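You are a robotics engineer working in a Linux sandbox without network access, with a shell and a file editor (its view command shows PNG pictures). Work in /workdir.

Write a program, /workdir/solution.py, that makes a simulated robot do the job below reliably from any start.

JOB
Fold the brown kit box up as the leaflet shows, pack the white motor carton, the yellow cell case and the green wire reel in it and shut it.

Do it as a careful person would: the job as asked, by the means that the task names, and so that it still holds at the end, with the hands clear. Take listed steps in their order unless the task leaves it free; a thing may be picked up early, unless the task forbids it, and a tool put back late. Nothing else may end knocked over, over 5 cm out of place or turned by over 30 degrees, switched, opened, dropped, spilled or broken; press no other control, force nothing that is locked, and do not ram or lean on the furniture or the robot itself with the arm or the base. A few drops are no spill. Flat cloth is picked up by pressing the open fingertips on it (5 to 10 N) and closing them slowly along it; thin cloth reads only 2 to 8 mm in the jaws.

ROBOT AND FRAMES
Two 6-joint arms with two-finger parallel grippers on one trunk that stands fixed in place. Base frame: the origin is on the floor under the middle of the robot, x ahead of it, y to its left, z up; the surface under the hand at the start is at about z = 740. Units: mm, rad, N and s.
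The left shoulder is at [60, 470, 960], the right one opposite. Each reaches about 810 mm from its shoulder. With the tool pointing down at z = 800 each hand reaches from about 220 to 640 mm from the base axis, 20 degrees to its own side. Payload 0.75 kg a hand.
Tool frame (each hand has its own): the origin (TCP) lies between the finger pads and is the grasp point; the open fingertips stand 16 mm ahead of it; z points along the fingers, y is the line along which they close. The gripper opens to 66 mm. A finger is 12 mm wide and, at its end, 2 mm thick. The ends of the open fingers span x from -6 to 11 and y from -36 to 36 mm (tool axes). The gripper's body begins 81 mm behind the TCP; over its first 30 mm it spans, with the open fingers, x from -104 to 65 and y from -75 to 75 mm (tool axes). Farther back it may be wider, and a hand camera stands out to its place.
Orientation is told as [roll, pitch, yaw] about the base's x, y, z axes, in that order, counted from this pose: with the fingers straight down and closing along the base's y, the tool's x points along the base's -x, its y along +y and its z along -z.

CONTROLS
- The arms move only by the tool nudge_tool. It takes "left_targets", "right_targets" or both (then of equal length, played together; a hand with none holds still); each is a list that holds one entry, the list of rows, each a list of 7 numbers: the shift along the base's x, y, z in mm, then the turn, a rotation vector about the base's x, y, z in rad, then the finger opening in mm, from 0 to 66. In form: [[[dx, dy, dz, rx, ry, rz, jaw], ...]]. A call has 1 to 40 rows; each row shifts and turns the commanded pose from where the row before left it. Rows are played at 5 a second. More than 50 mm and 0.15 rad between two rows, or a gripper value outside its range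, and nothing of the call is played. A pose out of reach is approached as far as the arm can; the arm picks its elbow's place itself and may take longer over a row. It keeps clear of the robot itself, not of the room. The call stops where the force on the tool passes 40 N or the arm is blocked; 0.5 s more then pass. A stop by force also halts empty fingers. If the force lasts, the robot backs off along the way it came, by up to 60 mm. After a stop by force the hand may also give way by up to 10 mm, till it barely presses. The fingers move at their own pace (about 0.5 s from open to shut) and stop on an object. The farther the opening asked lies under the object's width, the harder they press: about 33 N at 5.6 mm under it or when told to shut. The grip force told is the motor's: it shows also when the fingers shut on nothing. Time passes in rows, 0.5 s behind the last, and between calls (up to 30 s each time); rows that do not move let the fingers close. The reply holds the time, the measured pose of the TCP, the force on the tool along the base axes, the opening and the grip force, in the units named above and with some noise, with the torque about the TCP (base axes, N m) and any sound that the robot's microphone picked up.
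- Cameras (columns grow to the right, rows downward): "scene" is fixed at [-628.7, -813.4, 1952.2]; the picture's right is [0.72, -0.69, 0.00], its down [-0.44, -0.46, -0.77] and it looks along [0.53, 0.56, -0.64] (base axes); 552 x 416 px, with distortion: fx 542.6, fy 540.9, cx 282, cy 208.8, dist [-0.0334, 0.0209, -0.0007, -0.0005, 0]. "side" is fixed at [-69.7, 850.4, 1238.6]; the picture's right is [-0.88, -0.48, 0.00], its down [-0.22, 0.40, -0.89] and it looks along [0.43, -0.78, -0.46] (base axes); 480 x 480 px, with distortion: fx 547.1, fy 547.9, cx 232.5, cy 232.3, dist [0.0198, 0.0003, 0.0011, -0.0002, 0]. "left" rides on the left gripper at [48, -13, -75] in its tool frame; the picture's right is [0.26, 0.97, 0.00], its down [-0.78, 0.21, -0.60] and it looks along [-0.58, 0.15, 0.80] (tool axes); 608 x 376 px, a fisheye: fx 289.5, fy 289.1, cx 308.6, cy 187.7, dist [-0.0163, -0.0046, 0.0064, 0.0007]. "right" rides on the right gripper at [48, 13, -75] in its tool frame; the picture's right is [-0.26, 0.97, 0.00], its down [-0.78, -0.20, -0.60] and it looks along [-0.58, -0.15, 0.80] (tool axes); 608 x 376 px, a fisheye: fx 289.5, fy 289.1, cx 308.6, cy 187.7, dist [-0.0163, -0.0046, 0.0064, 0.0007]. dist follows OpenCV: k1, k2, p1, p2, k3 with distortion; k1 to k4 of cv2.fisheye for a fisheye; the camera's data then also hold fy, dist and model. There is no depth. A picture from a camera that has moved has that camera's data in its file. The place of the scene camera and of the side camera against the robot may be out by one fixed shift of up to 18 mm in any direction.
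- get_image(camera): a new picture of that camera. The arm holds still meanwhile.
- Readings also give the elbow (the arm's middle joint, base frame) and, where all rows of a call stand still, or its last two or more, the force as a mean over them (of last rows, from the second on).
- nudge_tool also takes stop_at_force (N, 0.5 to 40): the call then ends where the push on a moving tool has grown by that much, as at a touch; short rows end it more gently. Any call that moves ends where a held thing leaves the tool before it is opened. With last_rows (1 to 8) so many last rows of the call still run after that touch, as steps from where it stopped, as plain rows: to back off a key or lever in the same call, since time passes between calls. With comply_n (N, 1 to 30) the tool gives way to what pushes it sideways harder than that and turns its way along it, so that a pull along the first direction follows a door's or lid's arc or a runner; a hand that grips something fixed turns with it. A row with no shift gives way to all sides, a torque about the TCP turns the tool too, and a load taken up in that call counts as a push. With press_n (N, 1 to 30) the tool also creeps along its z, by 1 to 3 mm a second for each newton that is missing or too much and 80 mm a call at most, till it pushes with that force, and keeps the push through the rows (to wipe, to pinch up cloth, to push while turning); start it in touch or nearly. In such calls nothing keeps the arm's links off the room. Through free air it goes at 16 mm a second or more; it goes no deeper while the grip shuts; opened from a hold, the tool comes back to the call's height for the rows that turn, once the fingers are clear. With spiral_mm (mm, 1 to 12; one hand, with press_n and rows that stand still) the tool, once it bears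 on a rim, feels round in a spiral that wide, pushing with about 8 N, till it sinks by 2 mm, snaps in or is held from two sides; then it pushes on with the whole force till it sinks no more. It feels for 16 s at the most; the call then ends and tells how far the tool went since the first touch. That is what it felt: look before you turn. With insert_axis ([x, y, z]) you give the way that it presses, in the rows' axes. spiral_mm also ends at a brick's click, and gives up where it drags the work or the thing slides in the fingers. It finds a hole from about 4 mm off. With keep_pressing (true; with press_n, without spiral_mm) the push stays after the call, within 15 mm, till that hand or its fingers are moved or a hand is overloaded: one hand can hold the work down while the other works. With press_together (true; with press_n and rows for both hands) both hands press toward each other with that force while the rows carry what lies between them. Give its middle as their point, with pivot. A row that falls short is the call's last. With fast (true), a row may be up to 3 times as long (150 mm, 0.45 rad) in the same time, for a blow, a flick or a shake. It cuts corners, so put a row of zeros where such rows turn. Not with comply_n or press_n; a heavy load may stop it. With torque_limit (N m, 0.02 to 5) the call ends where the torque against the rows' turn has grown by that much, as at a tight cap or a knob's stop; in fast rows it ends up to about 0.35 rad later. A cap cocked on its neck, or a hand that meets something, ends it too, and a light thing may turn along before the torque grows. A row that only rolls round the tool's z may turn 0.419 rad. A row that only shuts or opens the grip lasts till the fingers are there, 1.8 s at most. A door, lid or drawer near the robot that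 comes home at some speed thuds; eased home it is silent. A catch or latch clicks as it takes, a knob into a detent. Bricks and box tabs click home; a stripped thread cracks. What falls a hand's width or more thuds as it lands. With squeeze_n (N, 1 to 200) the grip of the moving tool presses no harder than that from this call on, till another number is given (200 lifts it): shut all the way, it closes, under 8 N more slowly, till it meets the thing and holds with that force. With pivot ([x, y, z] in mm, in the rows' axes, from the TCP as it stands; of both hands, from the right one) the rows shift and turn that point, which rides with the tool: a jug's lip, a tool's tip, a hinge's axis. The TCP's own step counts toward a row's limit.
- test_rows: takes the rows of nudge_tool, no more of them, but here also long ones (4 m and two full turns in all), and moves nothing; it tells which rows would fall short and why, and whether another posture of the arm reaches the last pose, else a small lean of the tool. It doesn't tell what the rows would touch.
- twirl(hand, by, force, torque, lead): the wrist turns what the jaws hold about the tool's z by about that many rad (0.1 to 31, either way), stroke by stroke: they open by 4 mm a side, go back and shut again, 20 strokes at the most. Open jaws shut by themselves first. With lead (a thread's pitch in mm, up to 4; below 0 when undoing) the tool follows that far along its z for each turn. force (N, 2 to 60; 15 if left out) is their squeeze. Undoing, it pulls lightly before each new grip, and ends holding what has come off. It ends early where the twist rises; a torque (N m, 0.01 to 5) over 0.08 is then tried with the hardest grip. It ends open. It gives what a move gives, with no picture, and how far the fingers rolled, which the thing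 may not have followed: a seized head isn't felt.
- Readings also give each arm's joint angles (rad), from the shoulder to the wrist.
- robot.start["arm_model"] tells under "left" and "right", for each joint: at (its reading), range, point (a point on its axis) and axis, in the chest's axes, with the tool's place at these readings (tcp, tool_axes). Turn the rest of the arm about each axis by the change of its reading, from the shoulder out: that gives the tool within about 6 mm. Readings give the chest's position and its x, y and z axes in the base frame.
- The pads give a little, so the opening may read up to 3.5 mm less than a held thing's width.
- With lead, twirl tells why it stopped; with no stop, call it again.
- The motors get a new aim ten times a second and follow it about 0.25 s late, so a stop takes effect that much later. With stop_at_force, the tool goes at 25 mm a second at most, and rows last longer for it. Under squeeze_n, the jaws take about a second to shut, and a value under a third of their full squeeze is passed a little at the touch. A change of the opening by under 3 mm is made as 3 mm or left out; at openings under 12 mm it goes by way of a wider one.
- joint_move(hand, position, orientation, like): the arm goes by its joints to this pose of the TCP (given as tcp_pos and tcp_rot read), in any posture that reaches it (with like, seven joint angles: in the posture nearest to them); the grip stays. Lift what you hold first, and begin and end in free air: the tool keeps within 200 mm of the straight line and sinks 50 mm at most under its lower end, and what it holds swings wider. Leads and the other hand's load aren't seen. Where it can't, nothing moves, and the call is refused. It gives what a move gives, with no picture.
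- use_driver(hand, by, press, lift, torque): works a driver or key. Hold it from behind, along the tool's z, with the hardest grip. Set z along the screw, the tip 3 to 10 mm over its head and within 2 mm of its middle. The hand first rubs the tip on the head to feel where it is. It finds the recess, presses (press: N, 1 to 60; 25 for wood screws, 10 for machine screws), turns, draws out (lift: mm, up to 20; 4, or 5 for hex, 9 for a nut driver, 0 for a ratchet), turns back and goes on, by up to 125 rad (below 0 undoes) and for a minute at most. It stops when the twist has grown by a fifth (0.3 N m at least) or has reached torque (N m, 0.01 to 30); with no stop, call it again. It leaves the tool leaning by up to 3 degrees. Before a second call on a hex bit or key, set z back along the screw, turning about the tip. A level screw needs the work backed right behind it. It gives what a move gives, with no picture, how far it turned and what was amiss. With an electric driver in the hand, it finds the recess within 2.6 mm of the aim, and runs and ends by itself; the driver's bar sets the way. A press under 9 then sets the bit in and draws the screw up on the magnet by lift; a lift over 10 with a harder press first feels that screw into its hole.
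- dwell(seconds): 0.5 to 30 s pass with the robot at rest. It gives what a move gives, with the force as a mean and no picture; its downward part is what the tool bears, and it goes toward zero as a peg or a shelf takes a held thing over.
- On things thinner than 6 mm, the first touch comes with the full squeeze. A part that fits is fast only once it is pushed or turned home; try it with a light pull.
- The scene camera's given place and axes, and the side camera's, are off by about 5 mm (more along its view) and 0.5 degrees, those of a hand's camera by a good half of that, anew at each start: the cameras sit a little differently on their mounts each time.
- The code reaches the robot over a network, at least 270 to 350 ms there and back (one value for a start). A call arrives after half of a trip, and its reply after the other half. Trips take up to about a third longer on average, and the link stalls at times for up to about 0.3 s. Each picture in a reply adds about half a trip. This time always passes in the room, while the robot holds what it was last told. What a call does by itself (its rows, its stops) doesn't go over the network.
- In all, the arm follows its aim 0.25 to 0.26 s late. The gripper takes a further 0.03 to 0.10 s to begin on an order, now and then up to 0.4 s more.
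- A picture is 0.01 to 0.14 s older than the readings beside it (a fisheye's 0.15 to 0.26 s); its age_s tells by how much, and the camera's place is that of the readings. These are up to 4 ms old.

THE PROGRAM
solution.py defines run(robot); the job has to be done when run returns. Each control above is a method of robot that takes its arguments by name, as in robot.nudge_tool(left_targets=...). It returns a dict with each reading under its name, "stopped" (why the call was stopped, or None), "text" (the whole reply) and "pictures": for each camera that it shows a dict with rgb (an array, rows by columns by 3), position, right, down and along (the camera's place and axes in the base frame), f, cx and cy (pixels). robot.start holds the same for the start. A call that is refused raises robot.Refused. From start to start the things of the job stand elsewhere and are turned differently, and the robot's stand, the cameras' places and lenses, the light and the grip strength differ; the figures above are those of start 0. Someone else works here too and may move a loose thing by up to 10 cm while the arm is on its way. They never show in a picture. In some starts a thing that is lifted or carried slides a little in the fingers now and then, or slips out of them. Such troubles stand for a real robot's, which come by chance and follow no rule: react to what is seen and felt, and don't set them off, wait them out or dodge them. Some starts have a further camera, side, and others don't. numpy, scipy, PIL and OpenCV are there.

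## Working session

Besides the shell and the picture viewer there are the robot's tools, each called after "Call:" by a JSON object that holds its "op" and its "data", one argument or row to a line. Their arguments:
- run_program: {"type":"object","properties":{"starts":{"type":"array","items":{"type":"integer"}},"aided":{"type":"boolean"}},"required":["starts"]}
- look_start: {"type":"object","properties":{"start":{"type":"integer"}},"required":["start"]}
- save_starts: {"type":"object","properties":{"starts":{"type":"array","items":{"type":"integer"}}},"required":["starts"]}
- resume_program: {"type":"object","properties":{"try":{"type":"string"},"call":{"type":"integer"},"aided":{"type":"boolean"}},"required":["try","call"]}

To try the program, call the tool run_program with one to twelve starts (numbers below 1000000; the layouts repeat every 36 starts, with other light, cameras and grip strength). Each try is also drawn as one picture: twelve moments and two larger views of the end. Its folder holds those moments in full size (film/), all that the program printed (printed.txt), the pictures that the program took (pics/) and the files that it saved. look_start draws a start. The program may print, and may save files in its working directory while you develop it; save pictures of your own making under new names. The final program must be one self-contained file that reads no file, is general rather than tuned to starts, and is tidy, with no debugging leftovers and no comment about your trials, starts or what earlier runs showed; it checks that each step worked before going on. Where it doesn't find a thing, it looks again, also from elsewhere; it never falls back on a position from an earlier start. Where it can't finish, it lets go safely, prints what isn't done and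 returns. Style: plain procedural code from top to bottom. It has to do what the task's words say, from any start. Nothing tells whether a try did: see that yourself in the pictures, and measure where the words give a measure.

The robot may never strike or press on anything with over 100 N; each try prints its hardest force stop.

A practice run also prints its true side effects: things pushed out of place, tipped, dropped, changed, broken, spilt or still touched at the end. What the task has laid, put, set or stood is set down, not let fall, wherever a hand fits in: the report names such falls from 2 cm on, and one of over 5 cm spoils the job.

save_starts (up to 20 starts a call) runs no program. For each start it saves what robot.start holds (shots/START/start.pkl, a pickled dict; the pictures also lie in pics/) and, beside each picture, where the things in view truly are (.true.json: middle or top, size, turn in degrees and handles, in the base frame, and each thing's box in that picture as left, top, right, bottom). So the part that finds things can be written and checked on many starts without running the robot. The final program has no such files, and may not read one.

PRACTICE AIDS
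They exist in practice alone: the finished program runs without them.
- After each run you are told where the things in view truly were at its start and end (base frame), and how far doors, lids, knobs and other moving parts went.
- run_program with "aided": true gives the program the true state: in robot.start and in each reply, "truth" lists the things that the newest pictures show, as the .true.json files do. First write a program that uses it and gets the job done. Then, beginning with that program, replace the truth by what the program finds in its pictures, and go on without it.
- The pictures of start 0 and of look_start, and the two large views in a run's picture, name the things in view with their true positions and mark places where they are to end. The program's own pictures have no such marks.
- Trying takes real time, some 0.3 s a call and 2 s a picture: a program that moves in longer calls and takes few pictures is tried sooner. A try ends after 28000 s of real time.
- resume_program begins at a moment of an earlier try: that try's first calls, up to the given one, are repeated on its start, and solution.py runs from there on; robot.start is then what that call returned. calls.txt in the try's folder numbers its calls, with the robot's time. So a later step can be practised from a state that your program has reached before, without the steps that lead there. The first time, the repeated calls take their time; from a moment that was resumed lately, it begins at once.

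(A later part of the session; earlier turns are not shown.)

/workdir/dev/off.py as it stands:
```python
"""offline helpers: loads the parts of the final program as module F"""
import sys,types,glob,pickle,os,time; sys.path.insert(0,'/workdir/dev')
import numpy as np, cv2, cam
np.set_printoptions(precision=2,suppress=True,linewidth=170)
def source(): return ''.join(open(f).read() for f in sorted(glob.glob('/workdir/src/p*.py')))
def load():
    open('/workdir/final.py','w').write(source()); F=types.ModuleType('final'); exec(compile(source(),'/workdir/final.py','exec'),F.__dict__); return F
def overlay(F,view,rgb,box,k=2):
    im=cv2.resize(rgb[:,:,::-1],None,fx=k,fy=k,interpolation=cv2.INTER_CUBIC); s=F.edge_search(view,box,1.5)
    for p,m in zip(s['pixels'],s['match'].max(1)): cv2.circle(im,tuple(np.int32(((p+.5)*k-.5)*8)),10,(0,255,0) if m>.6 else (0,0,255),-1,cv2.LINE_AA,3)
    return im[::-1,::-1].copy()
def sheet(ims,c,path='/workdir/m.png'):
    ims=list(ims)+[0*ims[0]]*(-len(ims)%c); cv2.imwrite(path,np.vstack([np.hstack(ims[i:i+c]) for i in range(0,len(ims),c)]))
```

```bash
cd /workdir; cat src/p3_see.py src/p4_find.py src/p5_look.py
```

```text
# ---------------------------------------------------------------- the box as a model of hinged panels

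def cut_blank():
    """For each panel: parent, hinge point, hinge axis, outline, and its edges (o free, h hinge, c cut, - unused)."""
    panels = {
        'base': (None, None, None, [(86.5, -91.5), (86.5, 91.5), (-86.5, 91.5), (-86.5, -91.5)], '----'),
        'front': ('base', (0, -91.5), (-1, 0), [(87.5, -91.5), (-87.5, -91.5), (-87.5, -140.5), (87.5, -140.5)],
                  'hc-c'),
        'top': ('front', (0, -140.5), (-1, 0), [(83, -140.5), (-83, -140.5), (-83, -147.4), (83, -147.4)], '----'),
        'inner': ('top', (0, -147.4), (-1, 0),
                  [(83, -147.4), (-83, -147.4), (-80, -193), (-64, -193), (-63, -196), (-31, -196), (-30, -193),
                   (30, -193), (31, -196), (63, -196), (64, -193), (80, -193)], '-oo-o-o-o-oo'),
        'back': ('base', (0, 91.5), (1, 0), [(-87.5, 91.5), (87.5, 91.5), (87.5, 140.6), (-87.5, 140.6)], 'hc-c'),
        'lid': ('back', (0, 140.6), (1, 0), [(-82, 140.2), (82, 140.2), (82, 313.5), (-82, 313.5)], 'h---'),
        'flap': ('lid', (0, 313.5), (1, 0), [(-76, 313.5), (76, 313.5), (66, 353.7), (-66, 353.7)], 'hooo')}
    for s, end in ((1, '+'), (-1, '-')):
        for name, parent, point, axis, outline, edges in (
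                ('side', 'base', (86.5, 0), (0, -1), [(86.5, 88), (86.5, -88), (135.5, -88), (135.5, 88)], 'h-o-'),
                ('front ear', 'side' + end, (0, -88), (-1, 0),
                 [(133.5, -87.3), (89.5, -87.3), (89.5, -147.5), (122.5, -147.5), (133.5, -127)], 'hcooo'),
                ('back ear', 'side' + end, (0, 88), (1, 0),
                 [(89.5, 88), (134, 88), (134, 126), (122.5, 144.5), (89.5, 144.5)], 'hoooc'),
                ('wing', 'lid', (82, 0), (0, -1),
                 [(82, 304), (82, 147), (95, 151), (110.5, 167.5), (122.5, 190), (122.5, 293)], 'h-oooo')):
            outline = [(s * x, y) for x, y in outline]
            if s < 0:
                outline, edges = outline[1::-1] + outline[:1:-1], edges[0] + edges[:0:-1]
            panels[name + end] = (parent, (s * point[0], point[1]), (axis[0], s * axis[1]), outline, edges)
    return panels


def edge_marks():
    """Points along the blank's edges: their panel, flat place, outward normal and kind of edge."""
    lines = [('top', (80, -147), (-80, -147), 'h'), ('front', (80, -140), (-80, -140), 'h'),
             ('base', (30, -84.6), (64, -84.6), 'c'), ('base', (-64, -84.6), (-30, -84.6), 'c')]
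    for name, (_, _, _, outline, edges) in PANELS.items():
        lines += [(name, a, b, kind) for a, b, kind in zip(outline, outline[1:] + outline[:1], edges) if kind != '-']
    marks = []
    for name, a, b, kind in lines:
        along = np.subtract(b, a)
        count = max(1, int(np.linalg.norm(along) / 8))
        marks += [(list(PANELS).index(name), np.r_[a + along * (i + 0.5) / count, 0],
                   unit([along[1], -along[0], 0]), kind) for i in range(count)]
    return [np.array(column) for column in zip(*marks)]


def panel_map():
    """The flat blank at 1 mm a cell, about cell (400, 400): each cell holds its panel's number, or 255."""
    cells = np.full((800, 800), 255, np.uint8)
    for number, panel in enumerate(PANELS.values()):
        cv2.fillPoly(cells, [np.int32(np.round(panel[3])) + 400], number)
    return cells


PANELS = cut_blank()
MARK_PANEL, MARK_AT, MARK_OUT, MARK_KIND = edge_marks()
PANEL_MAP = panel_map()


def placed(box):
    """For each panel the rotation and the shift that take its flat middle plane to the base frame."""
    tilted = turn('x', box.get('roll', 0)) @ turn('y', box.get('pitch', 0))
    frames = {'base': (tilted @ turn('z', box['yaw']), np.array([box['x'], box['y'], TABLE + 1.5 + box.get('z', 0)]))}
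    for name, (parent, point, axis, _, _) in list(PANELS.items())[1:]:
        axes, origin = frames[parent]
        fold, point = rotation(np.r_[axis, 0] * np.radians(box.get(name, 0))), np.r_[point, 0]
        frames[name] = axes @ fold, origin + axes @ (point - fold @ point)
    return [np.array(column) for column in zip(*frames.values())]


def world(point):
    return turn('z', BOX['yaw']) @ np.asarray(point, float) + [BOX['x'], BOX['y'], TABLE]


def turned(axes):
    return turn('z', BOX['yaw']) @ axes


def local(point, box=BOX):
    return (point - np.array([box['x'], box['y'], TABLE])) @ turn('z', box['yaw'])


# ---------------------------------------------------------------- pictures

def nominal_mount(hand):
    """The camera's place and axes in the tool frame; in the mirrored world its axes are mirrored too."""
    real = SIDE[hand] * LINK['mirror']
    flip = np.diag([1, LINK['mirror'], 1])
    return flip @ [48.2, -12.85 * real, -75.1], flip @ turn('z', 90 - 14.85 * real) @ turn('x', -36.62)


def camera_pose(hand, q, calibration):
    """Where the camera truly is: the calibration holds six joint offsets and the mount's shift and turn."""
    tcp, tool = forward(hand, q + calibration[:6])
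    place, axes = nominal_mount(hand)
    return tcp + tool @ (place + calibration[6:9]), tool @ rotation(calibration[9:]) @ axes


def project(view, points):
    ray = (points - view['eye']) @ view['axes']
    radius = np.hypot(ray[..., 0], ray[..., 1]) + 1e-9
    angle = np.minimum(np.arctan2(radius, ray[..., 2]), 1.5)
    scale = angle * np.polyval(np.r_[view['dist'][::-1], 1], angle ** 2) / radius
    return ray[..., :2] * scale[..., None] * view['focal'] + view['centre']


def sample(image, pixels):
    """The image at these pixels; zero outside it."""
    grid = np.float32(pixels).reshape(len(pixels), -1, 2)
    return cv2.remap(image, grid, None, cv2.INTER_LINEAR).reshape(pixels.shape[:-1] + image.shape[2:])


def table_points(xs, ys, z=TABLE):
    return np.stack(np.meshgrid(xs, ys, [z], indexing='ij'), -1)[:, :, 0]


def make_view(hand, picture):
    """A picture with its camera's pose, its colours against the table's, and its edge filters."""
    flip = np.diag([1, LINK['mirror'], 1])
    place, axes = nominal_mount(hand)
    tool = flip @ np.array([picture['right'], picture['down'], picture['along']]).T @ axes.T
    q = inverse(hand, flip @ picture['position'] - tool @ place, tool, ARM[hand]['q'])
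    view = {'hand': hand, 'q': q, 'dist': np.array(picture['dist']), 'focal': (picture['f'], picture['fy']),
            'centre': (picture['cx'], picture['cy'])}
    view['eye'], view['axes'] = camera_pose(hand, q, ARM[hand]['calibration'])

    logs = np.log(np.float32(picture['rgb']) + 4)
    red, green, blue = cv2.split(cv2.GaussianBlur(logs, (0, 0), 0.9))
    colours = np.dstack([(red + green + blue) / 3, red - blue, red + blue - 2 * green])
    if 'table' not in ARM[hand]:
        seen = sample(colours, project(view, table_points(np.arange(300, 560, 8), np.arange(-460, 500, 8))))
        ARM[hand]['table'] = np.median(seen[seen[..., 0] > np.percentile(seen[..., 0], 98) - 0.7], 0)
    view['light'], view['warmth'], view['hue'] = cv2.split(np.float32(colours - ARM[hand]['table']))

    brightest = ARM[hand]['brightest'] = np.maximum(ARM[hand]['brightest'], view['light'] + view['warmth'])
    view['clear'] = cv2.erode(np.float32(brightest > -0.9), np.ones((9, 9)), borderValue=0)
    brown = np.float32((np.abs(view['warmth']) < 0.22) & (view['light'] > -1.1))
    view['brown'] = cv2.erode(cv2.morphologyEx(brown, cv2.MORPH_CLOSE, np.ones((7, 7))), np.ones((9, 9))) * view['clear']

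    def derivative(image, blur, dx, dy):
        return cv2.Sobel(cv2.GaussianBlur(image, (0, 0), blur), -1, dx, dy, ksize=3) / (8 if dx + dy == 1 else 4)

    light = logs.mean(2)
    view['slopes'] = np.dstack([derivative(image, blur, *order) for image, blur in ((light, 0.8), (view['hue'], 1.3))
                                for order in ((1, 0), (0, 1))])
    view['steepest'] = cv2.dilate(np.hypot(*cv2.split(view['slopes'])[:2]), np.ones((7, 7)))
    view['bends'] = np.dstack([derivative(light, 1.2, *order) for order in ((2, 0), (1, 1), (0, 2))])
    return view


# ---------------------------------------------------------------- finding the box in pictures

def visible_marks(view, box):
    """The edge marks that no panel hides: their numbers, their places on their panels, and whether they lie flat."""
    axes, origins = placed(box)
    own = axes[MARK_PANEL]
    points = np.einsum('nij,nj->ni', own, MARK_AT) + origins[MARK_PANEL]
    to_eye = np.einsum('nji,nj->ni', own, view['eye'] - points)
    flat = (np.einsum('nj,j->n', own[:, :, 2], axes[0, :, 2]) > 0.995) & (points[:, 2] < origins[0, 2] + 25)
    fold = np.array([box.get(name, 0) for name in PANELS])[MARK_PANEL]
    face = np.sign(to_eye[:, 2])
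    outline = (MARK_KIND == 'o') | (MARK_KIND == 'c') & ~flat
    spots = MARK_AT.copy()
    spots[:, 2] = face * np.where(outline & ((to_eye * MARK_OUT).sum(1) > 0), -1.0, 1.5)
    inside = (MARK_KIND == 'h') & (face > 0)
    spots -= MARK_OUT * (inside * 1.5 * np.tan(np.radians(np.clip(fold, 0, 110)) / 2))[:, None]
    spots += MARK_OUT * ((MARK_KIND == 'c') & flat & (MARK_PANEL > 0))[:, None]
    points = np.einsum('nij,nj->ni', own, spots) + origins[MARK_PANEL]
    eyes = np.einsum('pji,pj->pi', axes, view['eye'] - origins)[:, None]
    ends = np.einsum('pji,pnj->pni', axes, points - origins[:, None])
    share = eyes[..., 2:] / (eyes[..., 2:] - ends[..., 2:] + 1e-9)
    cells = np.clip(eyes + share * (ends - eyes) + 400.5, 0, 799).astype(int)
    numbers = np.arange(len(PANELS))[:, None]
    hidden = (PANEL_MAP[cells[..., 1], cells[..., 0]] == numbers) & (numbers != MARK_PANEL)
    hidden &= (share[..., 0] > 0) & (share[..., 0] < 1)
    keep = np.flatnonzero(~hidden.any(0))
    return keep, spots[keep], flat[keep], np.abs(unit(to_eye)[keep, 2])


def mark_pixels(view, frames, keep, spots):
    axes, origins = frames
    return project(view, np.einsum('nij,nj->ni', axes[MARK_PANEL[keep]], spots) + origins[MARK_PANEL[keep]])


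def edge_search(view, box, reach):
    """How much the picture looks like each mark's edge, at steps of up to reach pixels across that edge."""
    keep, spots, flat, facing = visible_marks(view, box)
    upright = 'z' not in box
    frames, out, kind = placed(box), MARK_OUT[keep], MARK_KIND[keep][:, None]
    pixels = mark_pixels(view, frames, keep, spots)
    along = mark_pixels(view, frames, keep, spots + np.cross([0, 0, 1], out)) - pixels
    across = unit(along[:, ::-1] * [1, -1])
    across *= np.where(((mark_pixels(view, frames, keep, spots + out) - pixels) * across).sum(1) < 0, -1, 1)[:, None]
    steps = np.arange(-reach, reach + 0.1, 0.5 if reach < 10 else 1.0)
    line = pixels[:, None] + steps[:, None] * across[:, None]
    patch = line[:, :, None] + np.linspace(-4, 4, 5)[:, None] * along[:, None, None]
    slopes, bends = sample(view['slopes'], patch).mean(2), sample(view['bends'], patch).mean(2)
    nx, ny = across[:, :1], across[:, 1:]
    step = (slopes[..., 0] * nx + slopes[..., 1] * ny) / 0.04
    steepest = sample(view['steepest'], patch).mean(2) / 0.04 + 1e-6
    hue = -(slopes[..., 2] * nx + slopes[..., 3] * ny) / 0.011
    groove = (bends[..., 0] * nx * nx + 2 * bends[..., 1] * nx * ny + bends[..., 2] * ny * ny) / 0.01
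    lying = np.where(kind == 'o', 0.5 * np.minimum(np.abs(step), 1.6) + 0.7 * np.clip(hue, -1, 1)
                     + 0.2 * np.clip(step, -1, 1), np.clip(groove / np.where(kind == 'h', 1, 2.5), -1, 1.3))
    lying *= np.where(kind == 'o', np.clip(2.5 / steepest, 0, 1) ** 2, 1)
    raised = np.minimum(0.6 * np.log2(1 + np.abs(step)), 1.4) * np.clip(np.abs(step) / steepest / 0.7, 0, 1) ** 2
    raised = np.maximum(raised, np.clip(groove / 2, 0, 1.4) * np.clip(3 / steepest, 0, 1) ** 2)
    match = np.where(flat[:, None] | (kind == 'h'), np.maximum(lying, 0.7 * raised * upright), raised)
    valid = sample(view['clear' if upright else 'brown'], line) > 0.9
    use = (valid.mean(1) > 0.5) & (np.linalg.norm(along, axis=1) > 0.25)
    return {'keep': keep[use], 'spots': spots[use], 'pixels': pixels[use], 'across': across[use], 'steps': steps,
            'match': (match * valid)[use], 'flat': flat[use], 'facing': facing[use]}


def fit_box(views, box, spread, reaches=(12, 6, 3)):
    """Draws the model's edges onto the pictures'. spread tells which of the box's numbers may change, and how far.

    Returns the box, the information matrix of those numbers, and how many marks found their edge of how many in view.
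    """
    names, prior = list(spread), np.array(list(spread.values()), float) ** -2
    first = np.array([box.get(name, 0.0) for name in names])
    values = first.copy()

    def with_values(numbers):
        return {**box, **dict(zip(names, numbers))}

    for reach in reaches:
        searches = [edge_search(view, with_values(values), reach) for view in views]
        match, steps = np.concatenate([s['match'] for s in searches]), searches[0]['steps']

        def shifts(numbers):
            frames = placed(with_values(numbers))
            return np.concatenate([((mark_pixels(view, frames, s['keep'], s['spots']) - s['pixels']) * s['across']).sum(1)
                                   for view, s in zip(views, searches)])

        slope = np.array([shifts(values + 0.1 * e) / 0.1 for e in np.eye(len(names))]).T
        liking = np.exp(4 * np.minimum(match, 1.1) + 1.5 * match) * (match > 0.15)
        move = np.zeros(len(names))
        for width in np.repeat([0.55 * reach, 0.4 * reach, 0.3 * reach], 3):
            miss = steps - (slope @ move)[:, None]
            weights = liking * np.exp(-0.5 * (miss / width) ** 2)
            total = weights.sum(1) + 1e-9
            sure = total / (total + 12 * width / (steps[1] - steps[0]))
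            mean = (weights * miss).sum(1) / total
            variance = (weights * miss ** 2).sum(1) / total - mean ** 2
            trust = sure / (0.15 * variance + 0.25 + (0.25 * width) ** 2)
            information = slope.T @ (trust[:, None] * slope)
            move += np.linalg.solve(information + np.diag(prior),
                                    slope.T @ (trust * mean) - prior * (values + move - first))
        values = values + move
    return with_values(values), information, sure.sum(), len(sure)


def blank_guesses(views):
    """Likely places of the flat blank, which is a shade darker and less yellow than the table; the best first."""
    xs, ys = np.arange(-160, 1000, 5), np.arange(-700, 760, 5)
    grid = table_points(xs, ys)
    card, weight = 0, 0.05
    for view in views:
        pixels = project(view, grid)
        known = sample(view['brown'], pixels)
        shade = sample(cv2.GaussianBlur(view['hue'] / 0.08 - view['light'] / 0.2, (0, 0), 1), pixels) * known
        shade -= cv2.GaussianBlur(shade, (0, 0), 7) / (cv2.GaussianBlur(known, (0, 0), 7) + 1e-3)
        share = known * (400 / np.linalg.norm(grid - view['eye'], axis=-1)) ** 4
        card, weight = card + share * np.clip(shade, -0.3, 0.3), weight + share
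    blank = np.float32(PANEL_MAP < 255)
    for x, y, _ in MARK_AT[MARK_KIND != 'o']:
        cv2.circle(blank, (int(x) + 400, int(y) + 400), 5, 1.7, -1)
    blank = cv2.GaussianBlur(blank, (0, 0), 6) - cv2.GaussianBlur(blank, (0, 0), 35)
    around = table_points(np.arange(-400, 401, 5), np.arange(-400, 401, 5), 0)
    peaks = []
    for yaw in range(0, 360, 3):
        shape = sample(blank, (around @ turn('z', yaw))[..., :2] + 400)
        _, score, _, (column, row) = cv2.minMaxLoc(cv2.matchTemplate(np.float32(card / weight), shape, cv2.TM_CCORR))
        peaks.append((score, xs[row] + 400.0, ys[column] + 400.0, float(yaw)))
    guesses = []
    for _, x, y, yaw in sorted(peaks, reverse=True):
        if all(abs(wrapped(yaw - other['yaw'])) > 12 for other in guesses):
            guesses.append({'x': x, 'y': y, 'yaw': yaw})
    return guesses[:5]


def blank_in_view(view, box):
    """The flat blank's full pose as one camera sees it, which takes in that camera's own error."""
    spread = {'x': 30, 'y': 30, 'z': 12, 'roll': 3, 'pitch': 3, 'yaw': 5}
    starts = [{**box, 'x': box['x'] + dx, 'y': box['y'] + dy} for dx, dy in ((0, 0), (14, 0), (-14, 0), (0, 14), (0, -14))]
    return max((fit_box([view], start, spread, (22, 12, 6, 3)) for start in starts), key=lambda fit: fit[2])


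# ---------------------------------------------------------------- finding the items in pictures

ITEMS = {'wire reel': (54, 54, 28), 'motor carton': (78, 36, 30), 'cell case': (74, 42, 22)}


def likeness(view, name):
    """For each pixel: above zero where it has one of the item's colours, below zero where it is table or card."""
    light, warmth, hue = view['light'], view['warmth'], view['hue']
    yellow = (warmth > 0.25) & (hue < -0.25)
    green = (hue < -0.3) & (warmth < -0.3)
    blue = (warmth < -0.8) & ~green
    pale = (warmth < -0.2) & (light > -0.9) & ~green & ~blue
    brown = (warmth >= -0.2) & ~yellow & (light > -1.5)
    worth = {'wire reel': (-1, 1.5, -2, 1), 'motor carton': (-1, -1, 1.5, 1), 'cell case': (1.3, -1, -1, 0)}[name]
    return np.float32(np.dot(np.dstack([yellow, green, blue, pale]), worth) - brown) * view['clear']


def item_score(view, like, name, pose, floor):
    """How well an item at (x, y, yaw) would fill what has its colours, with table or card all round; 2 is perfect."""
    length, width, height = ITEMS[name]
    rim = np.array([heading(a) for a in range(0, 360, 20)]) if name == 'wire reel' else np.array(
        [(1, 1), (-1, 1), (-1, -1), (1, -1)])
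    sums = []
    for margin in (0, 6):
        outline = rim * [length / 2 + margin, width / 2 + margin] @ turn('z', -pose[2])[:2, :2] + pose[:2]
        corners = np.concatenate([np.c_[outline, np.full(len(rim), floor + z)] for z in (0, height)])
        hull = cv2.convexHull(np.int32(project(view, corners) * 16))
        mask = cv2.fillConvexPoly(np.zeros(like.shape, np.uint8), hull, 1, shift=4)
        sums.append(np.array([cv2.mean(like, mask)[0] * cv2.countNonZero(mask), cv2.contourArea(hull) / 256 + 1]))
    body, ring = sums[0], sums[1] - sums[0]
    return body[0] / body[1] - ring[0] / ring[1]


def find_item(view, name, near=(450, 0), within=620, floor=TABLE):
    """The item's best (x, y, yaw) within so far of a place, and its score."""
    like = likeness(view, name)
    grid = table_points(near[0] + np.arange(-within, within, 4), near[1] + np.arange(-within, within, 4), floor + 20)
    plan = sample(like, project(view, grid))
    blobs = cv2.GaussianBlur(plan, (0, 0), 4) - cv2.GaussianBlur(plan, (0, 0), 11) + 0.5 * cv2.blur(plan, (7, 7))
    blobs *= (np.abs(grid[..., 0] - 480) < 290) & (np.linalg.norm(grid - view['eye'], axis=-1) < 750)
    peaks = np.argwhere((blobs == cv2.dilate(blobs, np.ones((15, 15)))) & (blobs > 0.3))
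    best = np.r_[near, 0], 0

    def score(pose):
        return item_score(view, like, name, pose, floor)

    for row, column in sorted(peaks.tolist(), key=lambda cell: -blobs[cell[0], cell[1]])[:5]:
        pose = max((np.r_[grid[row, column, :2], yaw] for yaw in range(0, 180, 20)), key=score)
        for size in (10, 10, 6, 6, 4, 4, 2, 2, 1, 1, 0.5):
            for axis in turn('z', -pose[2]) * [size, size, 2 * size]:
                pose = max((pose, pose + axis, pose - axis), key=score)
        best = max(best, (pose, score(pose)), key=lambda found: found[1])
    return best


# ---------------------------------------------------------------- looking

def both_pictures(spots, toward, tilt, distance):
    travel({hand: watching(hand, spots[hand], toward * SIDE[hand], tilt, distance) for hand in SIDE})
    return [take_picture(hand) for hand in SIDE]


def survey():
    """Finds the flat blank on the table, roughly, looking again from elsewhere if need be."""
    views = []
    for x, y, tilt in ((370, 170, 0), (430, 120, 10), (360, 260, -6)):
        views += both_pictures({hand: (x, y * SIDE[hand]) for hand in SIDE}, 0, tilt, 390)
        for guess in blank_guesses(views):
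            fits = [blank_in_view(view, guess) for view in views[-2:]]
            box, _, found, _ = max(fits, key=lambda fit: fit[2] / (fit[3] + 20))
            if any(fit[2] > 0.84 * fit[3] + 5 for fit in fits):
                BOX.clear()
                BOX.update(dict.fromkeys(list(PANELS)[1:], 0.0), x=box['x'], y=box['y'], yaw=box['yaw'])
                return views
    raise Trouble('the flat box was not found')


def fingertip_pixels(view, calibration):
    """Where the outer corners of the open fingertips show, if the camera sits on its mount as the calibration says."""
    place, axes = nominal_mount(view['hand'])
    on_mount = {**view, 'eye': place + calibration[6:9], 'axes': rotation(calibration[9:]) @ axes}
    return project(on_mount, np.array([[7.3, 34.1, 16.1], [7.3, -34.1, 16.1]]))


def fingertips_seen(view):
    """The same corners in the part of the picture that has always been dark."""
    dark, usual = np.argwhere(ARM[view['hand']]['brightest'] < -0.9)[:, ::-1], fingertip_pixels(view, np.zeros(12))
    corners = []
    for corner, opposite in (usual, usual[::-1]):
        near = dark[np.linalg.norm(dark - corner, axis=1) < 45]
        out = near @ unit(unit(opposite - corner) - [0, 0.8])
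        corners.append(near[out > out.max() - 1].mean(0))
    return np.array(corners)


def apparent_pose(view, calibration, place):
    """The pose in which a view, placed as it is, shows the blank, if this calibration and place are the true ones."""
    eye, axes = camera_pose(view['hand'], view['q'], calibration)
    error = view['axes'] @ axes.T
    middle = view['eye'] + error @ (np.r_[place[:2], TABLE + 1.5] - eye) - [0, 0, TABLE + 1.5]
    return np.r_[middle, Rotation.from_matrix(error @ turn('z', place[2])).as_euler('XYZ', degrees=True)]


def solve_calibration(views):
    """Fits both arms' joint offsets, their cameras' mounts and the blank's place; tells how well each view agrees."""
    sightings = []
    for view in views:
        box, information, found, count = blank_in_view(view, BOX)
        if found > 0.82 * count + 5:
            spread = np.linalg.inv(information + np.eye(6) * 1e-4) * 2 + np.diag([0.5, 0.5, 0.5, 0.1, 0.1, 0.1]) ** 2
            pose = np.array([box[name] for name in ('x', 'y', 'z', 'roll', 'pitch', 'yaw')])
            sightings.append((view, pose, np.linalg.inv(np.linalg.cholesky(spread))))
    usual = np.tile([0.03] * 3 + [0.05] * 3 + [2.5] * 3 + [0.005] * 3, 2)
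    fingers = {view['hand']: (view, fingertips_seen(view)) for view in views[:2]}

    def misfits(numbers):
        arms = dict(zip(SIDE, (numbers[:24] * usual).reshape(2, 12)))
        errors = [apparent_pose(view, arms[view['hand']], numbers[24:]) - pose for view, pose, _ in sightings]
        tips = [(fingertip_pixels(view, arms[hand]) - seen).ravel() / 0.2 for hand, (view, seen) in fingers.items()]
        return np.concatenate([numbers[:24], *tips] + [weigh @ np.r_[error[:5], wrapped(error[5])]
                                                       for error, (_, _, weigh) in zip(errors, sightings)])

    result = least_squares(misfits, np.r_[np.zeros(24), BOX['x'], BOX['y'], BOX['yaw']], loss='soft_l1', f_scale=2)
    BOX.update(zip(('x', 'y', 'yaw'), result.x[24:]))
    for hand, calibration in zip(SIDE, (result.x[:24] * usual).reshape(2, 12)):
        ARM[hand]['calibration'] = calibration
    for view in views:
        view['eye'], view['axes'] = camera_pose(view['hand'], view['q'], ARM[view['hand']]['calibration'])
    return [(view['hand'], np.sqrt(np.mean(error ** 2)))
            for (view, _, _), error in zip(sightings, result.fun[32:].reshape(-1, 6))]


def calibrate():
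    """Looks at the flat blank in many postures to learn where the fingertips truly are. Returns the views."""
    for _ in range(3):
        views = survey()
        if abs(wrapped(BOX['yaw'])) < 90:
            take_over(-LINK['mirror'])
            views = survey()
        ends = {'left': world([0, -20, 0]), 'right': world([0, 190, 0])}
        for hand, s in SIDE.items():
            travel({OTHER[hand]: watching(OTHER[hand], (420, -400 * s), 0, 10, 330)})
            views.append(take_picture(OTHER[hand]))
            spot = np.clip(ends[hand][0], 370, 470), s * np.clip(s * ends[hand][1], 40, 220)
            for toward, tilt, roll, distance in ((0, -22, 0, 250), (-45, 0, 0, 300), (-90, 32, 0, 270), (-100, 0, 0, 220),
                                                 (-90, 25, -90, 250), (0, 15, 0, 210), (-90, 25, 90, 250),
                                                 (50, -15, 0, 260), (100, 0, 0, 230), (70, 25, 0, 260)):
                pose = watching(hand, spot, toward * s, tilt, distance, roll * s)
                if comfortable(hand, *pose[:2]) and pose[0][0] > 285:
                    travel({hand: pose})
                    views.append(take_picture(hand))
        solve_calibration(views)
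        agreeing = [hand for hand, misfit in solve_calibration(views) if misfit < 2.5]
        if min(agreeing.count(hand) for hand in SIDE) >= 6:
            LINK['seen'] = dict(BOX)
            return views
    raise Trouble('the cameras could not be calibrated on the flat box')


def post(hand, toward=90):
    """Where a hand waits, out of the other's way and with the box in view."""
    return watching(hand, (410, 10 + 140 * SIDE[hand]), -toward * SIDE[hand], 18, 400)


def poses_between(start, goal, step=6):
    """The box's places along a slide to the goal."""
    shift = {'x': goal['x'] - start['x'], 'y': goal['y'] - start['y'], 'yaw': wrapped(goal['yaw'] - start['yaw'])}
    count = int((np.hypot(shift['x'], shift['y']) + 2 * abs(shift['yaw'])) / step) + 1
    return [{key: start[key] + k * shift[key] for key in shift} for k in np.linspace(0, 1, count + 1)[1:]]


def match_score(views, box, name):
    """How well the edges of a panel and of those that hang on it show. Flat edges count less: shadows look like them."""
    family = [name]
    for other, panel in PANELS.items():
        family += [other] * (panel[0] in family)
    own = np.isin(MARK_PANEL, [list(PANELS).index(member) for member in family])
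    searches = [edge_search(view, box, 1.5) for view in views]
    return sum((s['match'].max(1).clip(0, 1.4 - 0.4 * s['flat']) - 0.55) @ (own[s['keep']] * np.minimum(s['facing'] / 0.25, 1) ** 2)
               for s in searches)


def likely_folds(views, box, name):
    """The ways in which a crease may stand; the front wall's three creases go together, as do back wall and lid."""
    if name == 'front':
        names = 'front', 'top', 'inner'
        keys = [(0, 0, 0), (0, 1, 15), (15, 15, 40), (44, 52, 58), (52, 38, 78)] + [(90, 86, 94)] * (box[name] > 80)
    elif name == 'back':
        names = 'back', 'lid'
        keys = [(0, 0), (18, 8), (37, 17), (48, 28), (60, 38), (75, 45), (88, 55), (90, 71), (90, 89)]
    else:
        return [{**box, name: angle} for angle in np.arange(-48.0 if 'ear' in name else 0.0, 97, 3)]
    return [fit_box(views, {**box, **dict(zip(names, key))}, dict.fromkeys(names, 4), (10, 6, 3))[0] for key in keys]


def locate(views):
    """The box where it should be, else on its way there, else anywhere near; and the share of its edges that show."""
    steps = sorted(np.mgrid[-100:101:50, -100:101:50, -22:23:22].reshape(3, -1).T, key=np.linalg.norm)
    around = [{key: BOX[key] + change for key, change in zip(('x', 'y', 'yaw'), step)} for step in steps]
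    best = BOX, 0
    for place in around[:1] + poses_between(BOX, LINK['seen'], 30) + around[1:]:
        box, _, found, count = fit_box(views, {**BOX, **place}, {'x': 20, 'y': 20, 'yaw': 6}, (24, 12, 6, 3))
        best = max(best, (box, found / (count + 10)), key=lambda fit: fit[1])
        if best[1] > 0.83:
            break
    return best


def look(*changed):
    """Sees the box from both sides and updates its place and its creases; the named creases may stand anyhow."""
    for headings in ((45, 90) if changed else (90,), (20, 60, 90)):
        views = []
        for toward in headings:
            travel({hand: post(hand, toward) for hand in SIDE})
            views += [take_picture(hand) for hand in SIDE]
        box = locate(views)[0]
        for name in changed:
            box = max(likely_folds(views, box, name), key=lambda guess: match_score(views, guess, name))
        spread = {'x': 10, 'y': 10, 'yaw': 3, **{name: 2 for name in list(PANELS)[1:] if abs(box[name]) > 20}}
        box, _, found, count = fit_box(views, box, spread, (6, 3))
        if found > 0.75 * count:
            LINK['seen'] = dict(box)
            BOX.update(box)
            return views
    raise Trouble('the box is not to be seen')


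def glance(hand):
    """Corrects the box's place from where this hand stands."""
    box, _, found, count = fit_box([take_picture(hand)], BOX, {'x': 6, 'y': 6, 'yaw': 1}, (16, 8, 4, 3))
    if found < 0.7 * count:
        raise Trouble('the box is not where it was')
    BOX.update(box)
```

```bash
cd /workdir; cat dev/harness.py; echo ------; cat dev/x13.py; echo -----; cat solution.py; echo ----; cat dev/ll.sh; echo; cat dev/fk2.py
```

```text
"""dev wrapper round the final program: logging, truth, resume. MODE: 'truth' replaces what look() finds."""
import sys,pickle,glob,copy,time,traceback; sys.path.insert(0,'/workdir/dev')
import numpy as np, cv2, off, boxm
F=off.load(); H=dict(n=0,rec=[],true=None,items={},pics=0); T0=time.time()
NAMES={'wire reel':'green wire reel','motor carton':'white motor carton','cell case':'yellow cell case'}
OLD={n:n.replace('front ear','fear').replace('back ear','bear') for n in list(F.PANELS)[1:]}
def log(*a):
    with open('log.txt','a') as f: print(*a,file=f)
def f1(v,n=1): return '['+' '.join(f'{a:.{n}f}' for a in v)+']'
def state(): return copy.deepcopy(dict(ARM={h:{k:v for k,v in a.items() if k!='brightest'} for h,a in F.ARM.items()},BOX=F.BOX,ITEM=F.ITEM,mirror=F.LINK['mirror'],true=H['true'],items=H['items'],off=H.get('off'),seen=F.LINK.get('seen')))
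def true_box():
    b=H['true']; m=F.LINK['mirror']
    if not b: return None
    sw=lambda n:n if m>0 or n[-1] not in'+-' else n[:-1]+('-' if n[-1]=='+' else '+')
    return dict(x=b['x'],y=b['y']*m,yaw=np.degrees(b['yaw']) if m>0 else 180-np.degrees(b['yaw']),**{n:np.degrees(b.get(OLD[sw(n)],0)) for n in OLD})
def true_item(n):
    t=H['items'].get(n); m=F.LINK['mirror']; return t and np.array([t['centre'][0],t['centre'][1]*m,t['yaw']*m,t['centre'][2],t['tilt']])
def fresh(n): return OLD[n if F.LINK['mirror']>0 or n[-1] not in'+-' else n[:-1]+('-' if n[-1]=='+' else '+')] in H['fresh']
def take_truth(r):
    if 'truth' in r:
        T={t['name']:t for t in r['truth']}; H['true']=boxm.box_from_truth(T,H['true']); H['T']=T; H.setdefault('fresh',set()).update(k for k,v in boxm.TN.items() if 'brown kit box '+v in T)
        H['items'].update({n:T[m] for n,m in NAMES.items() if m in T})
def where():
    f=[x for x in traceback.extract_stack() if x.filename.endswith('final.py') and x.name not in('follow','travel','lift','work','take_picture','both_pictures','<lambda>','<listcomp>','both')]
    return (f[-1].name+':'+str(f[-1].lineno)) if f else '-'
class Proxy:
    def __init__(s,robot): s.r=robot; s.start=robot.start; s.Refused=robot.Refused
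    def nudge_tool(s,**kw):
        k=H.get('split'); keys=[a for a in kw if a.endswith('_targets')]; n=len(kw[keys[0]][0])
        if not k or any(x.name in('travel','pin','lift') for x in traceback.extract_stack()[-4:]): return s.one(**kw)
        text=''
        for i in range(0,n,k):
            r=s.one(**{**kw,**{a:[kw[a][0][i:i+k]] for a in keys}}); text+=r['text']; s.get_image(H.get('cam','scene')); t=true_box(); log('      row',min(i+k,n),f1([t['x'],t['y'],t['yaw']%360]),angles(t))
            if r['stopped']: break
        return {**r,'text':text}
    def one(s,**kw):
        try: r=s.r.nudge_tool(**kw)
        except s.Refused as e: H['n']+=1; log(H['n'],where(),'REFUSED',str(e)[:200]); raise
        H['n']+=1; F.LINK['reply']=r; out=[]; tb=true_box() if 0 else F.BOX; B=F.turn('z',tb.get('yaw',0))
        for h in F.SIDE:
            if F.real(h)+'_targets' in kw:
                p,R=F.tip_pose(h,F.joints(h)); a,Ra=F.aim(h); f=np.array(r[F.real(h)+'_force'])*[1,F.LINK['mirror'],1]
                out.append(f"{h[0]} {f1(F.local(p) if F.BOX else p)} d{f1((p-a)@B)} r{f1(np.degrees(F.rotvec(R@Ra.T))@B)} F{f1(f@B,0)} g{F.gap(h)}")
        extra=[l for l in r['text'].split('\n') if l and not l.startswith(('t:','left_','right_','chest','left joints','right joints','stop'))]
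        free=any(x.name=='travel' for x in traceback.extract_stack()[-5:])
        log(H['n'],('go ' if free else '')+where(),' | '.join(out),(r['stopped'] or '')[:90],extra or '')
        H['rec'].append(dict(kind='move',n=H['n'],free=free,at=where(),r={k:v for k,v in r.items() if k not in('pictures','truth')},hands=[h for h in F.SIDE if F.real(h)+'_targets' in kw],st=state())); return r
    def dwell(s,**kw): H['n']+=1; return s.r.dwell(**kw)
    def get_image(s,camera):
        r=s.r.get_image(camera=camera); H['n']+=1; take_truth(r); p=dict(r['pictures'][camera]); p['rgb']=cv2.imencode('.png',p['rgb'])[1]
        H['rec'].append(dict(kind='pic',n=H['n'],cam=camera,at=where(),pic=p,st=state(),box=true_box(),items={n:true_item(n) for n in NAMES})); return r
def angles(b,t=None): return ' '.join(f"{OLD[n]}={b[n]:.0f}"+(f"/{t[n]:.0f}"+'?'*(not fresh(n)) if t else '') for n in OLD if abs(b[n])>3 or t and abs(t[n])>3)
def checkpoint():
    H['rec'].append(dict(kind='mark',n=H['n'],st=state(),bright={h:F.ARM[h]['brightest'] for h in F.SIDE} if not any(x['kind']=='mark' for x in H['rec']) else None,r={k:v for k,v in F.LINK['reply'].items() if k not in('pictures','truth')}))
def install(mode):
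    look0,cal0,solve0,find0=F.look,F.calibrate,F.solve_calibration,F.find_item
    def look(*c):
        before=dict(F.BOX); seen=dict(F.LINK['seen']); H['fresh']=set(); v=look0(*c); t=true_box(); b=F.BOX
        H['rec'].append(dict(kind='look',n=H['n'],before=before,after=dict(b),changed=c,true=t,fresh=[n for n in OLD if fresh(n)],seen=seen))
        if t:
            log(H['n'],'LOOK',c,f1([t['x'],t['y'],t['yaw']%360]),'err',f1([b['x']-t['x'],b['y']-t['y'],F.wrapped(b['yaw']-t['yaw'])]),angles(b,t))
            if 'truth' in mode:
                o=H.get('off',np.zeros(2)); e=np.array([b['x']-t['x'],b['y']-t['y']])-o; b.update({n:t[n] for n in OLD if fresh(n)})
                if np.abs(e).max()>5 or abs(F.wrapped(b['yaw']-t['yaw']))>2: log('   LOOK pose replaced'); b.update(x=t['x']+o[0],y=t['y']+o[1],yaw=t['yaw'])
                F.LINK['seen']=dict(b)
        else: log(H['n'],'LOOK',c,f1([b['x'],b['y'],b['yaw']%360]),angles(b))
        checkpoint(); return v
    def solve(views):
        r=solve0(views); t=true_box(); b=F.BOX
        log(H['n'],'CAL',len(views),' '.join(f'{h[0]}{m:.1f}' for h,m in r),'err',t and f1([b['x']-t['x'],b['y']-t['y'],F.wrapped(b['yaw']-t['yaw'])]))
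        if t: H['off']=np.array([b['x']-t['x'],b['y']-t['y']])
        for h in F.SIDE: c=F.ARM[h]['calibration']; log('   ',h,f1(c[:6]*1000),f1(c[6:9]),f1(c[9:]*1000))
        return r
    def find(view,name,*a):
        p,s=find0(view,name,*a); t=true_item(name)
        if a: log(H['n'],'ITEM',name,f1(p),f'{s:.2f}','true',t is not None and f1(t))
        return p,s
    def glance(h):
        b0=dict(F.BOX)
        try: glance0(h)
        finally:
            t=true_box(); b=F.BOX; o=H.get('off',np.zeros(2))
            log(H['n'],'GLANCE',h,'moved',f1([b[k]-b0[k] for k in('x','y','yaw')]),'err',t and f1([b['x']-t['x']-o[0],b['y']-t['y']-o[1],F.wrapped(b['yaw']-t['yaw'])]))
    glance0=F.glance; F.glance=glance
    F.look,F.solve_calibration,F.find_item=look,solve,find
def go(robot,mode='',run=None,then=None):
    """run: folder number to resume from (at the robot's current call); then: what to do instead of F.run"""
    install(mode); P=Proxy(robot); take_truth(robot.start)
    try:
        if robot.start['t']>0 and run:
            rec=pickle.load(open(glob.glob(f"/workdir/runs/{run[0]}_start{__import__(chr(111)+chr(115)).getcwd().split(chr(116))[-1]}/rec.pkl")[0],'rb')); marks=[x for x in rec if x['kind']=='mark']; x=[x for x in marks if x['n']==run[1]][-1]; st=x['st']
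            F.LINK.update(robot=P,reply=x['r'],heard='',mirror=st['mirror']); F.ARM.update(st['ARM']); F.BOX.update(st['BOX']); F.ITEM.update(st['ITEM']); H.update(n=run[1],true=st['true'],items=st['items'],off=st['off']); F.LINK['seen']=st['seen']
            for h in F.SIDE: F.ARM[h]['brightest']=marks[0]['bright'][h]
            checkpoint(); then()
        elif then: F.LINK.update(robot=P,reply=robot.start,heard=''); F.take_over(1); then()
        else: F.run(P)
    except F.Trouble as e: log('TROUBLE',e); print('trouble',e)
    except Exception: log(traceback.format_exc()); raise
    finally: log('wall',round(time.time()-T0),'t',F.LINK['reply']['t']); pickle.dump(H['rec'],open('rec.pkl','wb'))
def T(tag,names=('front','top','inner','front ear+','front ear-'),cam='scene'):
    F.LINK['robot'].get_image(cam); t=true_box(); log('   T',tag,f1([t['x'],t['y'],t['yaw']%360]),' '.join(f'{t[n]:.0f}' for n in names))
def ex(code): F.__dict__.update(T=T,H=H,log=log,checkpoint=checkpoint,f1=f1,true_box=true_box); exec(compile(code,'final.py','exec'),F.__dict__)
------
def fork(hand, back, lid, along, outside, x, toward, tilt, roll, squeeze=0):
    s, ahead = SIDE[hand], max(back + lid - 90 - L0, 0) + L0 - 35
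    axes = turn('x', ahead) @ lean(90 + s * toward, tilt, s * roll)
    return pose(on_lid(back, lid, along, outside) + [s * x, 0, 0] + 30 * s * axes[:, 1], axes, 60, (-s * squeeze, 0, 0))
def both(keys, steps):
    follow({hand: [fork(hand, *key) for key in between(keys, steps)] for hand in SIDE}, squeeze_n=200)
def approach():
    back, lid = BOX['back'] - 4, min(BOX['lid'] - 4, 30)
    for hand in SIDE:
        travel({hand: fork(hand, back, lid, 135, 13, 120, 82, 63, -94)}, 900)
    both([(back, lid, 135, 13, 120, 82, 63, -94), (back, lid, 135, 13, 70, 82, 63, -94), (58, 22, 125, 13, 70, 94, 49, -88),
          (75, 25, 108, 6, 70, 108, 41, -86), (86, L0-1, 92, 3, 72, 108, 41, -70), (90, L0, 87, 3, 70, 108, 41, -66)], 4)
def squeeze():
    both([(90, L0, along, 3, x, 108, 41, roll, squeeze) for along, x, roll, squeeze in
          ((87, 70, -64, 0), (79, 55, -54, 1), (73, 47, -47, 2), (70, 38, -44, 3))], 4)
def down():
    both([(90, lid, 70, 3, 38, 108, 41, -44, 3) for lid in (L0, 56)], 12)
def away():
    BOX.update({'back': 90, 'lid': 71, 'wing+': 88, 'wing-': 88})
    both([(90, 56, 70, 3, 38, 108, 41, -44), (90, 56, 72, 3, 56, 108, 41, -44), (90, 63, 95, 3, 58, 108, 41, -36),
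          (90, 72, 115, 3, 58, 108, 41, -30), (90, 72, 115, 12, 62, 108, 41, -30), (90, 72, 115, 55, 85, 108, 41, -30)], 4)
def squeeze():
    both([(90, L0, along, 3, x, 108, 41, roll, squeeze) for along, x, roll, squeeze in
          ((87, 70, -66, 0), (86, 55, -65, 1), (84, 44, -62, 3), (81, 34, -58, 4))], 4)
def down():
    both([(90, lid, 81, 3, 34, 108, 41, -58, 4) for lid in (L0, 56)], 12)
def away():
    BOX.update({'back': 90, 'lid': 71, 'wing+': 88, 'wing-': 88})
    both([(90, 56, 81, 3, 34, 108, 41, -58), (90, 56, 81, 3, 52, 108, 41, -58), (90, 63, 95, 3, 54, 108, 41, -50),
          (90, 72, 115, 3, 54, 108, 41, -42), (90, 72, 115, 12, 62, 108, 41, -42), (90, 72, 115, 55, 85, 108, 41, -42)], 4)
-----
import sys; sys.path.insert(0,'/workdir/dev')
import harness
def run(robot): harness.go(robot,'truth',('087',340),lambda: harness.ex(open('/workdir/dev/x13.py').read()+'''
L0=27
approach()
T('',('back','lid','wing+','wing-'))
H['split']=2
squeeze()

H['split']=3
down()
H['split']=4
away(); H['split']=0; look('back'); tuck_flap(); look('back')
'''))
----
W=${W:-260} sh /workdir/dev/l.sh "$@" | sed -E 's/front=9[0-9] top=[0-9]+ inner=[0-9]+//; s/[fb]ear.=(8[5-9]|9[0-2])( |$)//g; s/side.=(89|9[0-2]) //g; s/ r\[[^]]*\]//g'

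import off,numpy as np,coll
from scipy.spatial import cKDTree
F=off.load(); F.BOX.update({n:90. for n in F.PANELS if n!='base'}); F.BOX.update(F.TRAY)
CELLS=np.argwhere(F.PANEL_MAP[::2,::2]<255)*2; CP=F.PANEL_MAP[CELLS[:,0],CELLS[:,1]]; CX=np.c_[CELLS[:,::-1]-400.,np.zeros(len(CELLS))]; NM=np.array(list(F.PANELS))
def near(hand,p,skip=(),jaw=None):
    A,O=F.placed(F.BOX); k=~np.isin(NM[CP],skip); tree=cKDTree((np.einsum('nij,nj->ni',A[CP],CX)+O[CP])[k]); C=coll.parts(hand,p[0]-p[1]@F.TIP,p[1],p[2] if jaw is None else jaw); b=(99,)
    for part,v in C.items(): d,j=tree.query(v); b=min(b,(d.min()-1.5,part,NM[CP[k][j[d.argmin()]]]))
    return b
def qs(hand,p,like=None):
    q=F.inverse(hand,p[0]-p[1]@F.TIP,p[1],like); return q,'None' if q is None else ' '.join(f'{v:5.2f}' for v in q[[1,3,4,5]])
if __name__=='__main__':
  F.BOX.update(back=36,lid=12,flap=95); F.ROLL=90
  for sl,g in ((30,(20,60)),(40,(18,70)),(50,(15,70)),(50,(15,100)),(60,(15,90)),(60,(15,120)),(70,(15,120))):
    out=[]
    for a in (0,25,50,90,110,128):
        F.BOX['wing-']=a; p=F.on_wing('right',a,0,0,g,sl); q,s=qs('right',p); out.append(s[6:]+' %3.0f %s'%near('right',p,['wing-'],3)[:2])
    print(sl,g,' | '.join(out))
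```

```bash
cd /workdir/dev; ls -t | head -50; cat coll.py; cat dry2.py; cat dry.py
```

```text
fk3.py
fk2.py
x13.py
ll.sh
dry2.py
fk1.py
src_ctx12
__pycache__
looks.py
harness.py
t.py
ev.py
ev.sh
cache.py
sf.py
pinsearch.py
dry.py
ang.sh
e.py
mock.py
x1.py
l.sh
p6_old.txt
resid.py
it2.py
it.py
cal5.py
cal4.py
sight.pkl
cal3.py
ov.py
cal2.py
fing.py
ed.py
off.py
prim_055.py
prim.py
ctl.py
e2.py
layouts.py
l3.sh
prim_old.py
l2.sh
lg.py
coll.py
sheet.py
base.py
flatfit.py
boxm.py
rob.py
from boxm import *
def _box(lo,hi,ds=12):
    g=[np.linspace(a,b,max(2,int((b-a)/ds)+2)) for a,b in zip(lo,hi)]; P=np.stack(np.meshgrid(*g,indexing='ij'),-1).reshape(-1,3)
    return P[((P==lo)|(P==hi)).any(1)]
def _finger():
    out=[]
    for z in list(np.arange(16,-20,-3.))+list(np.arange(-20,-80,-6.)):
        x0=np.interp(-z,[-16,55,62,80],[-2,-31,-24,-24]); x1=np.interp(-z,[-16,25,45,58,64,80],[8,19,26,26,18,18]); y0=np.interp(-z,[-16,5,70],[0,0,6]); y1=np.interp(-z,[-16,30,45,80],[2,23,27,28])
        for x in np.linspace(x0,x1,4): out+=[(x,y0,z),(x,y1,z)]
        out+=[(x0,(y0+y1)/2,z),(x1,(y0+y1)/2,z)]
    return np.array(out)
FING=_finger()
BODY={'rail':_box([-42,-77,-108],[-5,77,-74]),'body':_box([-42,-22,-140],[26,22,-81]),'d405':np.r_[_box([-106,-24,-140],[-62,24,-88]),_box([-120,-24,-140],[-100,24,-110])],'wrist':_box([-35,-35,-225],[35,35,-140],20)}
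def parts(h,p,R,jaw):
    """p: TCP"""
    d=dict(BODY); d['eye']=_box([24,13*SGN[h]-12,-97],[64,13*SGN[h]+12,-73]); d['f+']=FING+[0,jaw/2,0]; d['f-']=FING*[1,-1,1]-[0,jaw/2,0]
    return {k:v@R.T+p for k,v in d.items()}
from scipy.spatial import cKDTree
def handgap(a,b):
    A=np.concatenate(list(a.values())); na=np.concatenate([[k]*len(v) for k,v in a.items()]); B=np.concatenate(list(b.values())); nb=np.concatenate([[k]*len(v) for k,v in b.items()])
    d,j=cKDTree(B).query(A); i=d.argmin(); return d[i],na[i],nb[j[i]]
import sys,os; src=open('/workdir/dev/dry.py').read(); src=src[:src.index("F.LINK['seen']=dict(F.BOX); F.look()")]; code=sys.argv.pop(1); exec(src)
F.LINK['seen']=dict(F.BOX); F.BOX.update(F.TRAY); F.BOX.update({n:90. for n in F.PANELS if n!='base'}); F.BOX.update({'back':37,'lid':15,'wing+':54,'wing-':54}); F.look()
cr0=F.command_row; Q=[]
def cr(h,*a):
    r=cr0(h,*a); Q.append((h,[x.name for x in traceback.extract_stack() if x.filename.endswith('final.py')],F.ARM[h]['q'].copy(),F.local(a[0]),np.linalg.norm(r[3:6]))); return r
F.command_row=cr; exec(code,F.__dict__)
for h in F.SIDE:
    q=np.array([x[2] for x in Q if x[0]==h and 'travel' not in x[1]])
    if len(q): print(h,q.min(0),q.max(0),'step',np.abs(np.diff(q,axis=0)).max(0),'spin',max(x[4] for x in Q if x[0]==h and 'travel' not in x[1]))
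"""kinematic dry run of the folding and packing steps with a perfect look: python dev/dry.py [dx dy dyaw]"""
import sys,os; sys.path.insert(0,'/workdir/dev')
import numpy as np, off, cam, mock, coll
F=off.load(); os.makedirs('/tmp/mock',exist_ok=True); os.chdir('/tmp/mock')
d=[float(a) for a in sys.argv[1:4]] or [0,0,0]; s=int(sys.argv[4]) if len(sys.argv)>4 else 14
st=cam.start(s); T=cam.truth(s); m=mock.Mock(st,[]); import traceback,builtins
def pr(*a): f=[x for x in traceback.extract_stack() if x.filename.endswith('final.py') and x.name not in('follow','travel','lift')]; builtins.print(f[-1].name,f[-1].lineno,*a[2:])
mock.print=pr
F.LINK.update(robot=m,reply=st,heard=''); F.take_over(1)
def gap(h):
    n=[x.name for x in traceback.extract_stack()]
    if 'start_flap' in n: return 55
    if 'check_hold' in n: return sys._getframe(1).f_locals['width']
    return 3 if 'fold_ear' in n else 9
F.gap=gap
from scipy.spatial import cKDTree
CELLS=np.argwhere(F.PANEL_MAP[::4,::4]<255)*4; CP=F.PANEL_MAP[CELLS[:,0],CELLS[:,1]]; CX=np.c_[CELLS[:,::-1]-400.,np.zeros(len(CELLS))]; fol0=F.follow
def follow(paths,**k):
    n=max(len(p) for p in paths.values()); P={h:(paths[h]+paths[h][-1:]*n)[:n] if h in paths else [(*F.aim(h),F.ARM[h]['jaw'])]*n for h in F.SIDE}
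    A,O=F.placed(F.BOX); tree=cKDTree(np.einsum('nij,nj->ni',A[CP],CX)+O[CP]); w=(99,); b=(99,); low=(99,); q2=0
    for i in range(n):
        C={h:coll.parts(h,P[h][i][0]-P[h][i][1]@F.TIP,P[h][i][1],P[h][i][2]) for h in F.SIDE}; w=min(w,coll.handgap(C['left'],C['right']))
        for h in paths:
            for part,v in C[h].items():
                if part[0]!='f': dd,j=tree.query(v); b=min(b,(dd.min(),h,part,list(F.PANELS)[CP[j[dd.argmin()]]])); low=min(low,(v[:,2].min()-740,h,part))
    out=[t%v for t,v,lim in (('aim hands %.0f %s %s',w,20),('box %.0f %s %s %s',b,10),('low %.0f %s %s',low,12)) if v[0]<lim] 
    if out: pr(0,0,out)
    return fol0(paths,**k)
F.follow=follow; st['left_gripper_force']=st['right_gripper_force']=10; m.start.update(st)
F.take_picture=lambda h:None; F.fit_box=lambda v,b,*a:(b,0,100,100); look0=F.look
def look(*c):
    if F.BOX['front']>40: F.BOX.update(front=90,top=90,inner=90)
    if any(F.lies_at(p,1,1) for p in (F.WORK,F.LID_WORK,F.TRAY)):
        for k,v in zip(('x','y','yaw'),d): F.BOX[k]+=v
    F.travel({h:F.post(h) for h in F.SIDE})
F.look=look; F.find_item=lambda v,n,*a:(F.ITEM[n],2)
b=T['brown kit box']; F.BOX.update(dict.fromkeys(list(F.PANELS)[1:],0.),x=b['centre'][0],y=b['centre'][1],yaw=b['yaw'])
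for n,k in {'wire reel':'green wire reel','motor carton':'white motor carton','cell case':'yellow cell case'}.items(): F.ITEM[n]=np.r_[T[k]['centre'][:2],T[k]['yaw']]
F.LINK['seen']=dict(F.BOX); F.look(); F.fold_tray(); F.crease_lid(); F.pack(); F.shut(); print('ok',m.n,'calls',round(m.t))
```

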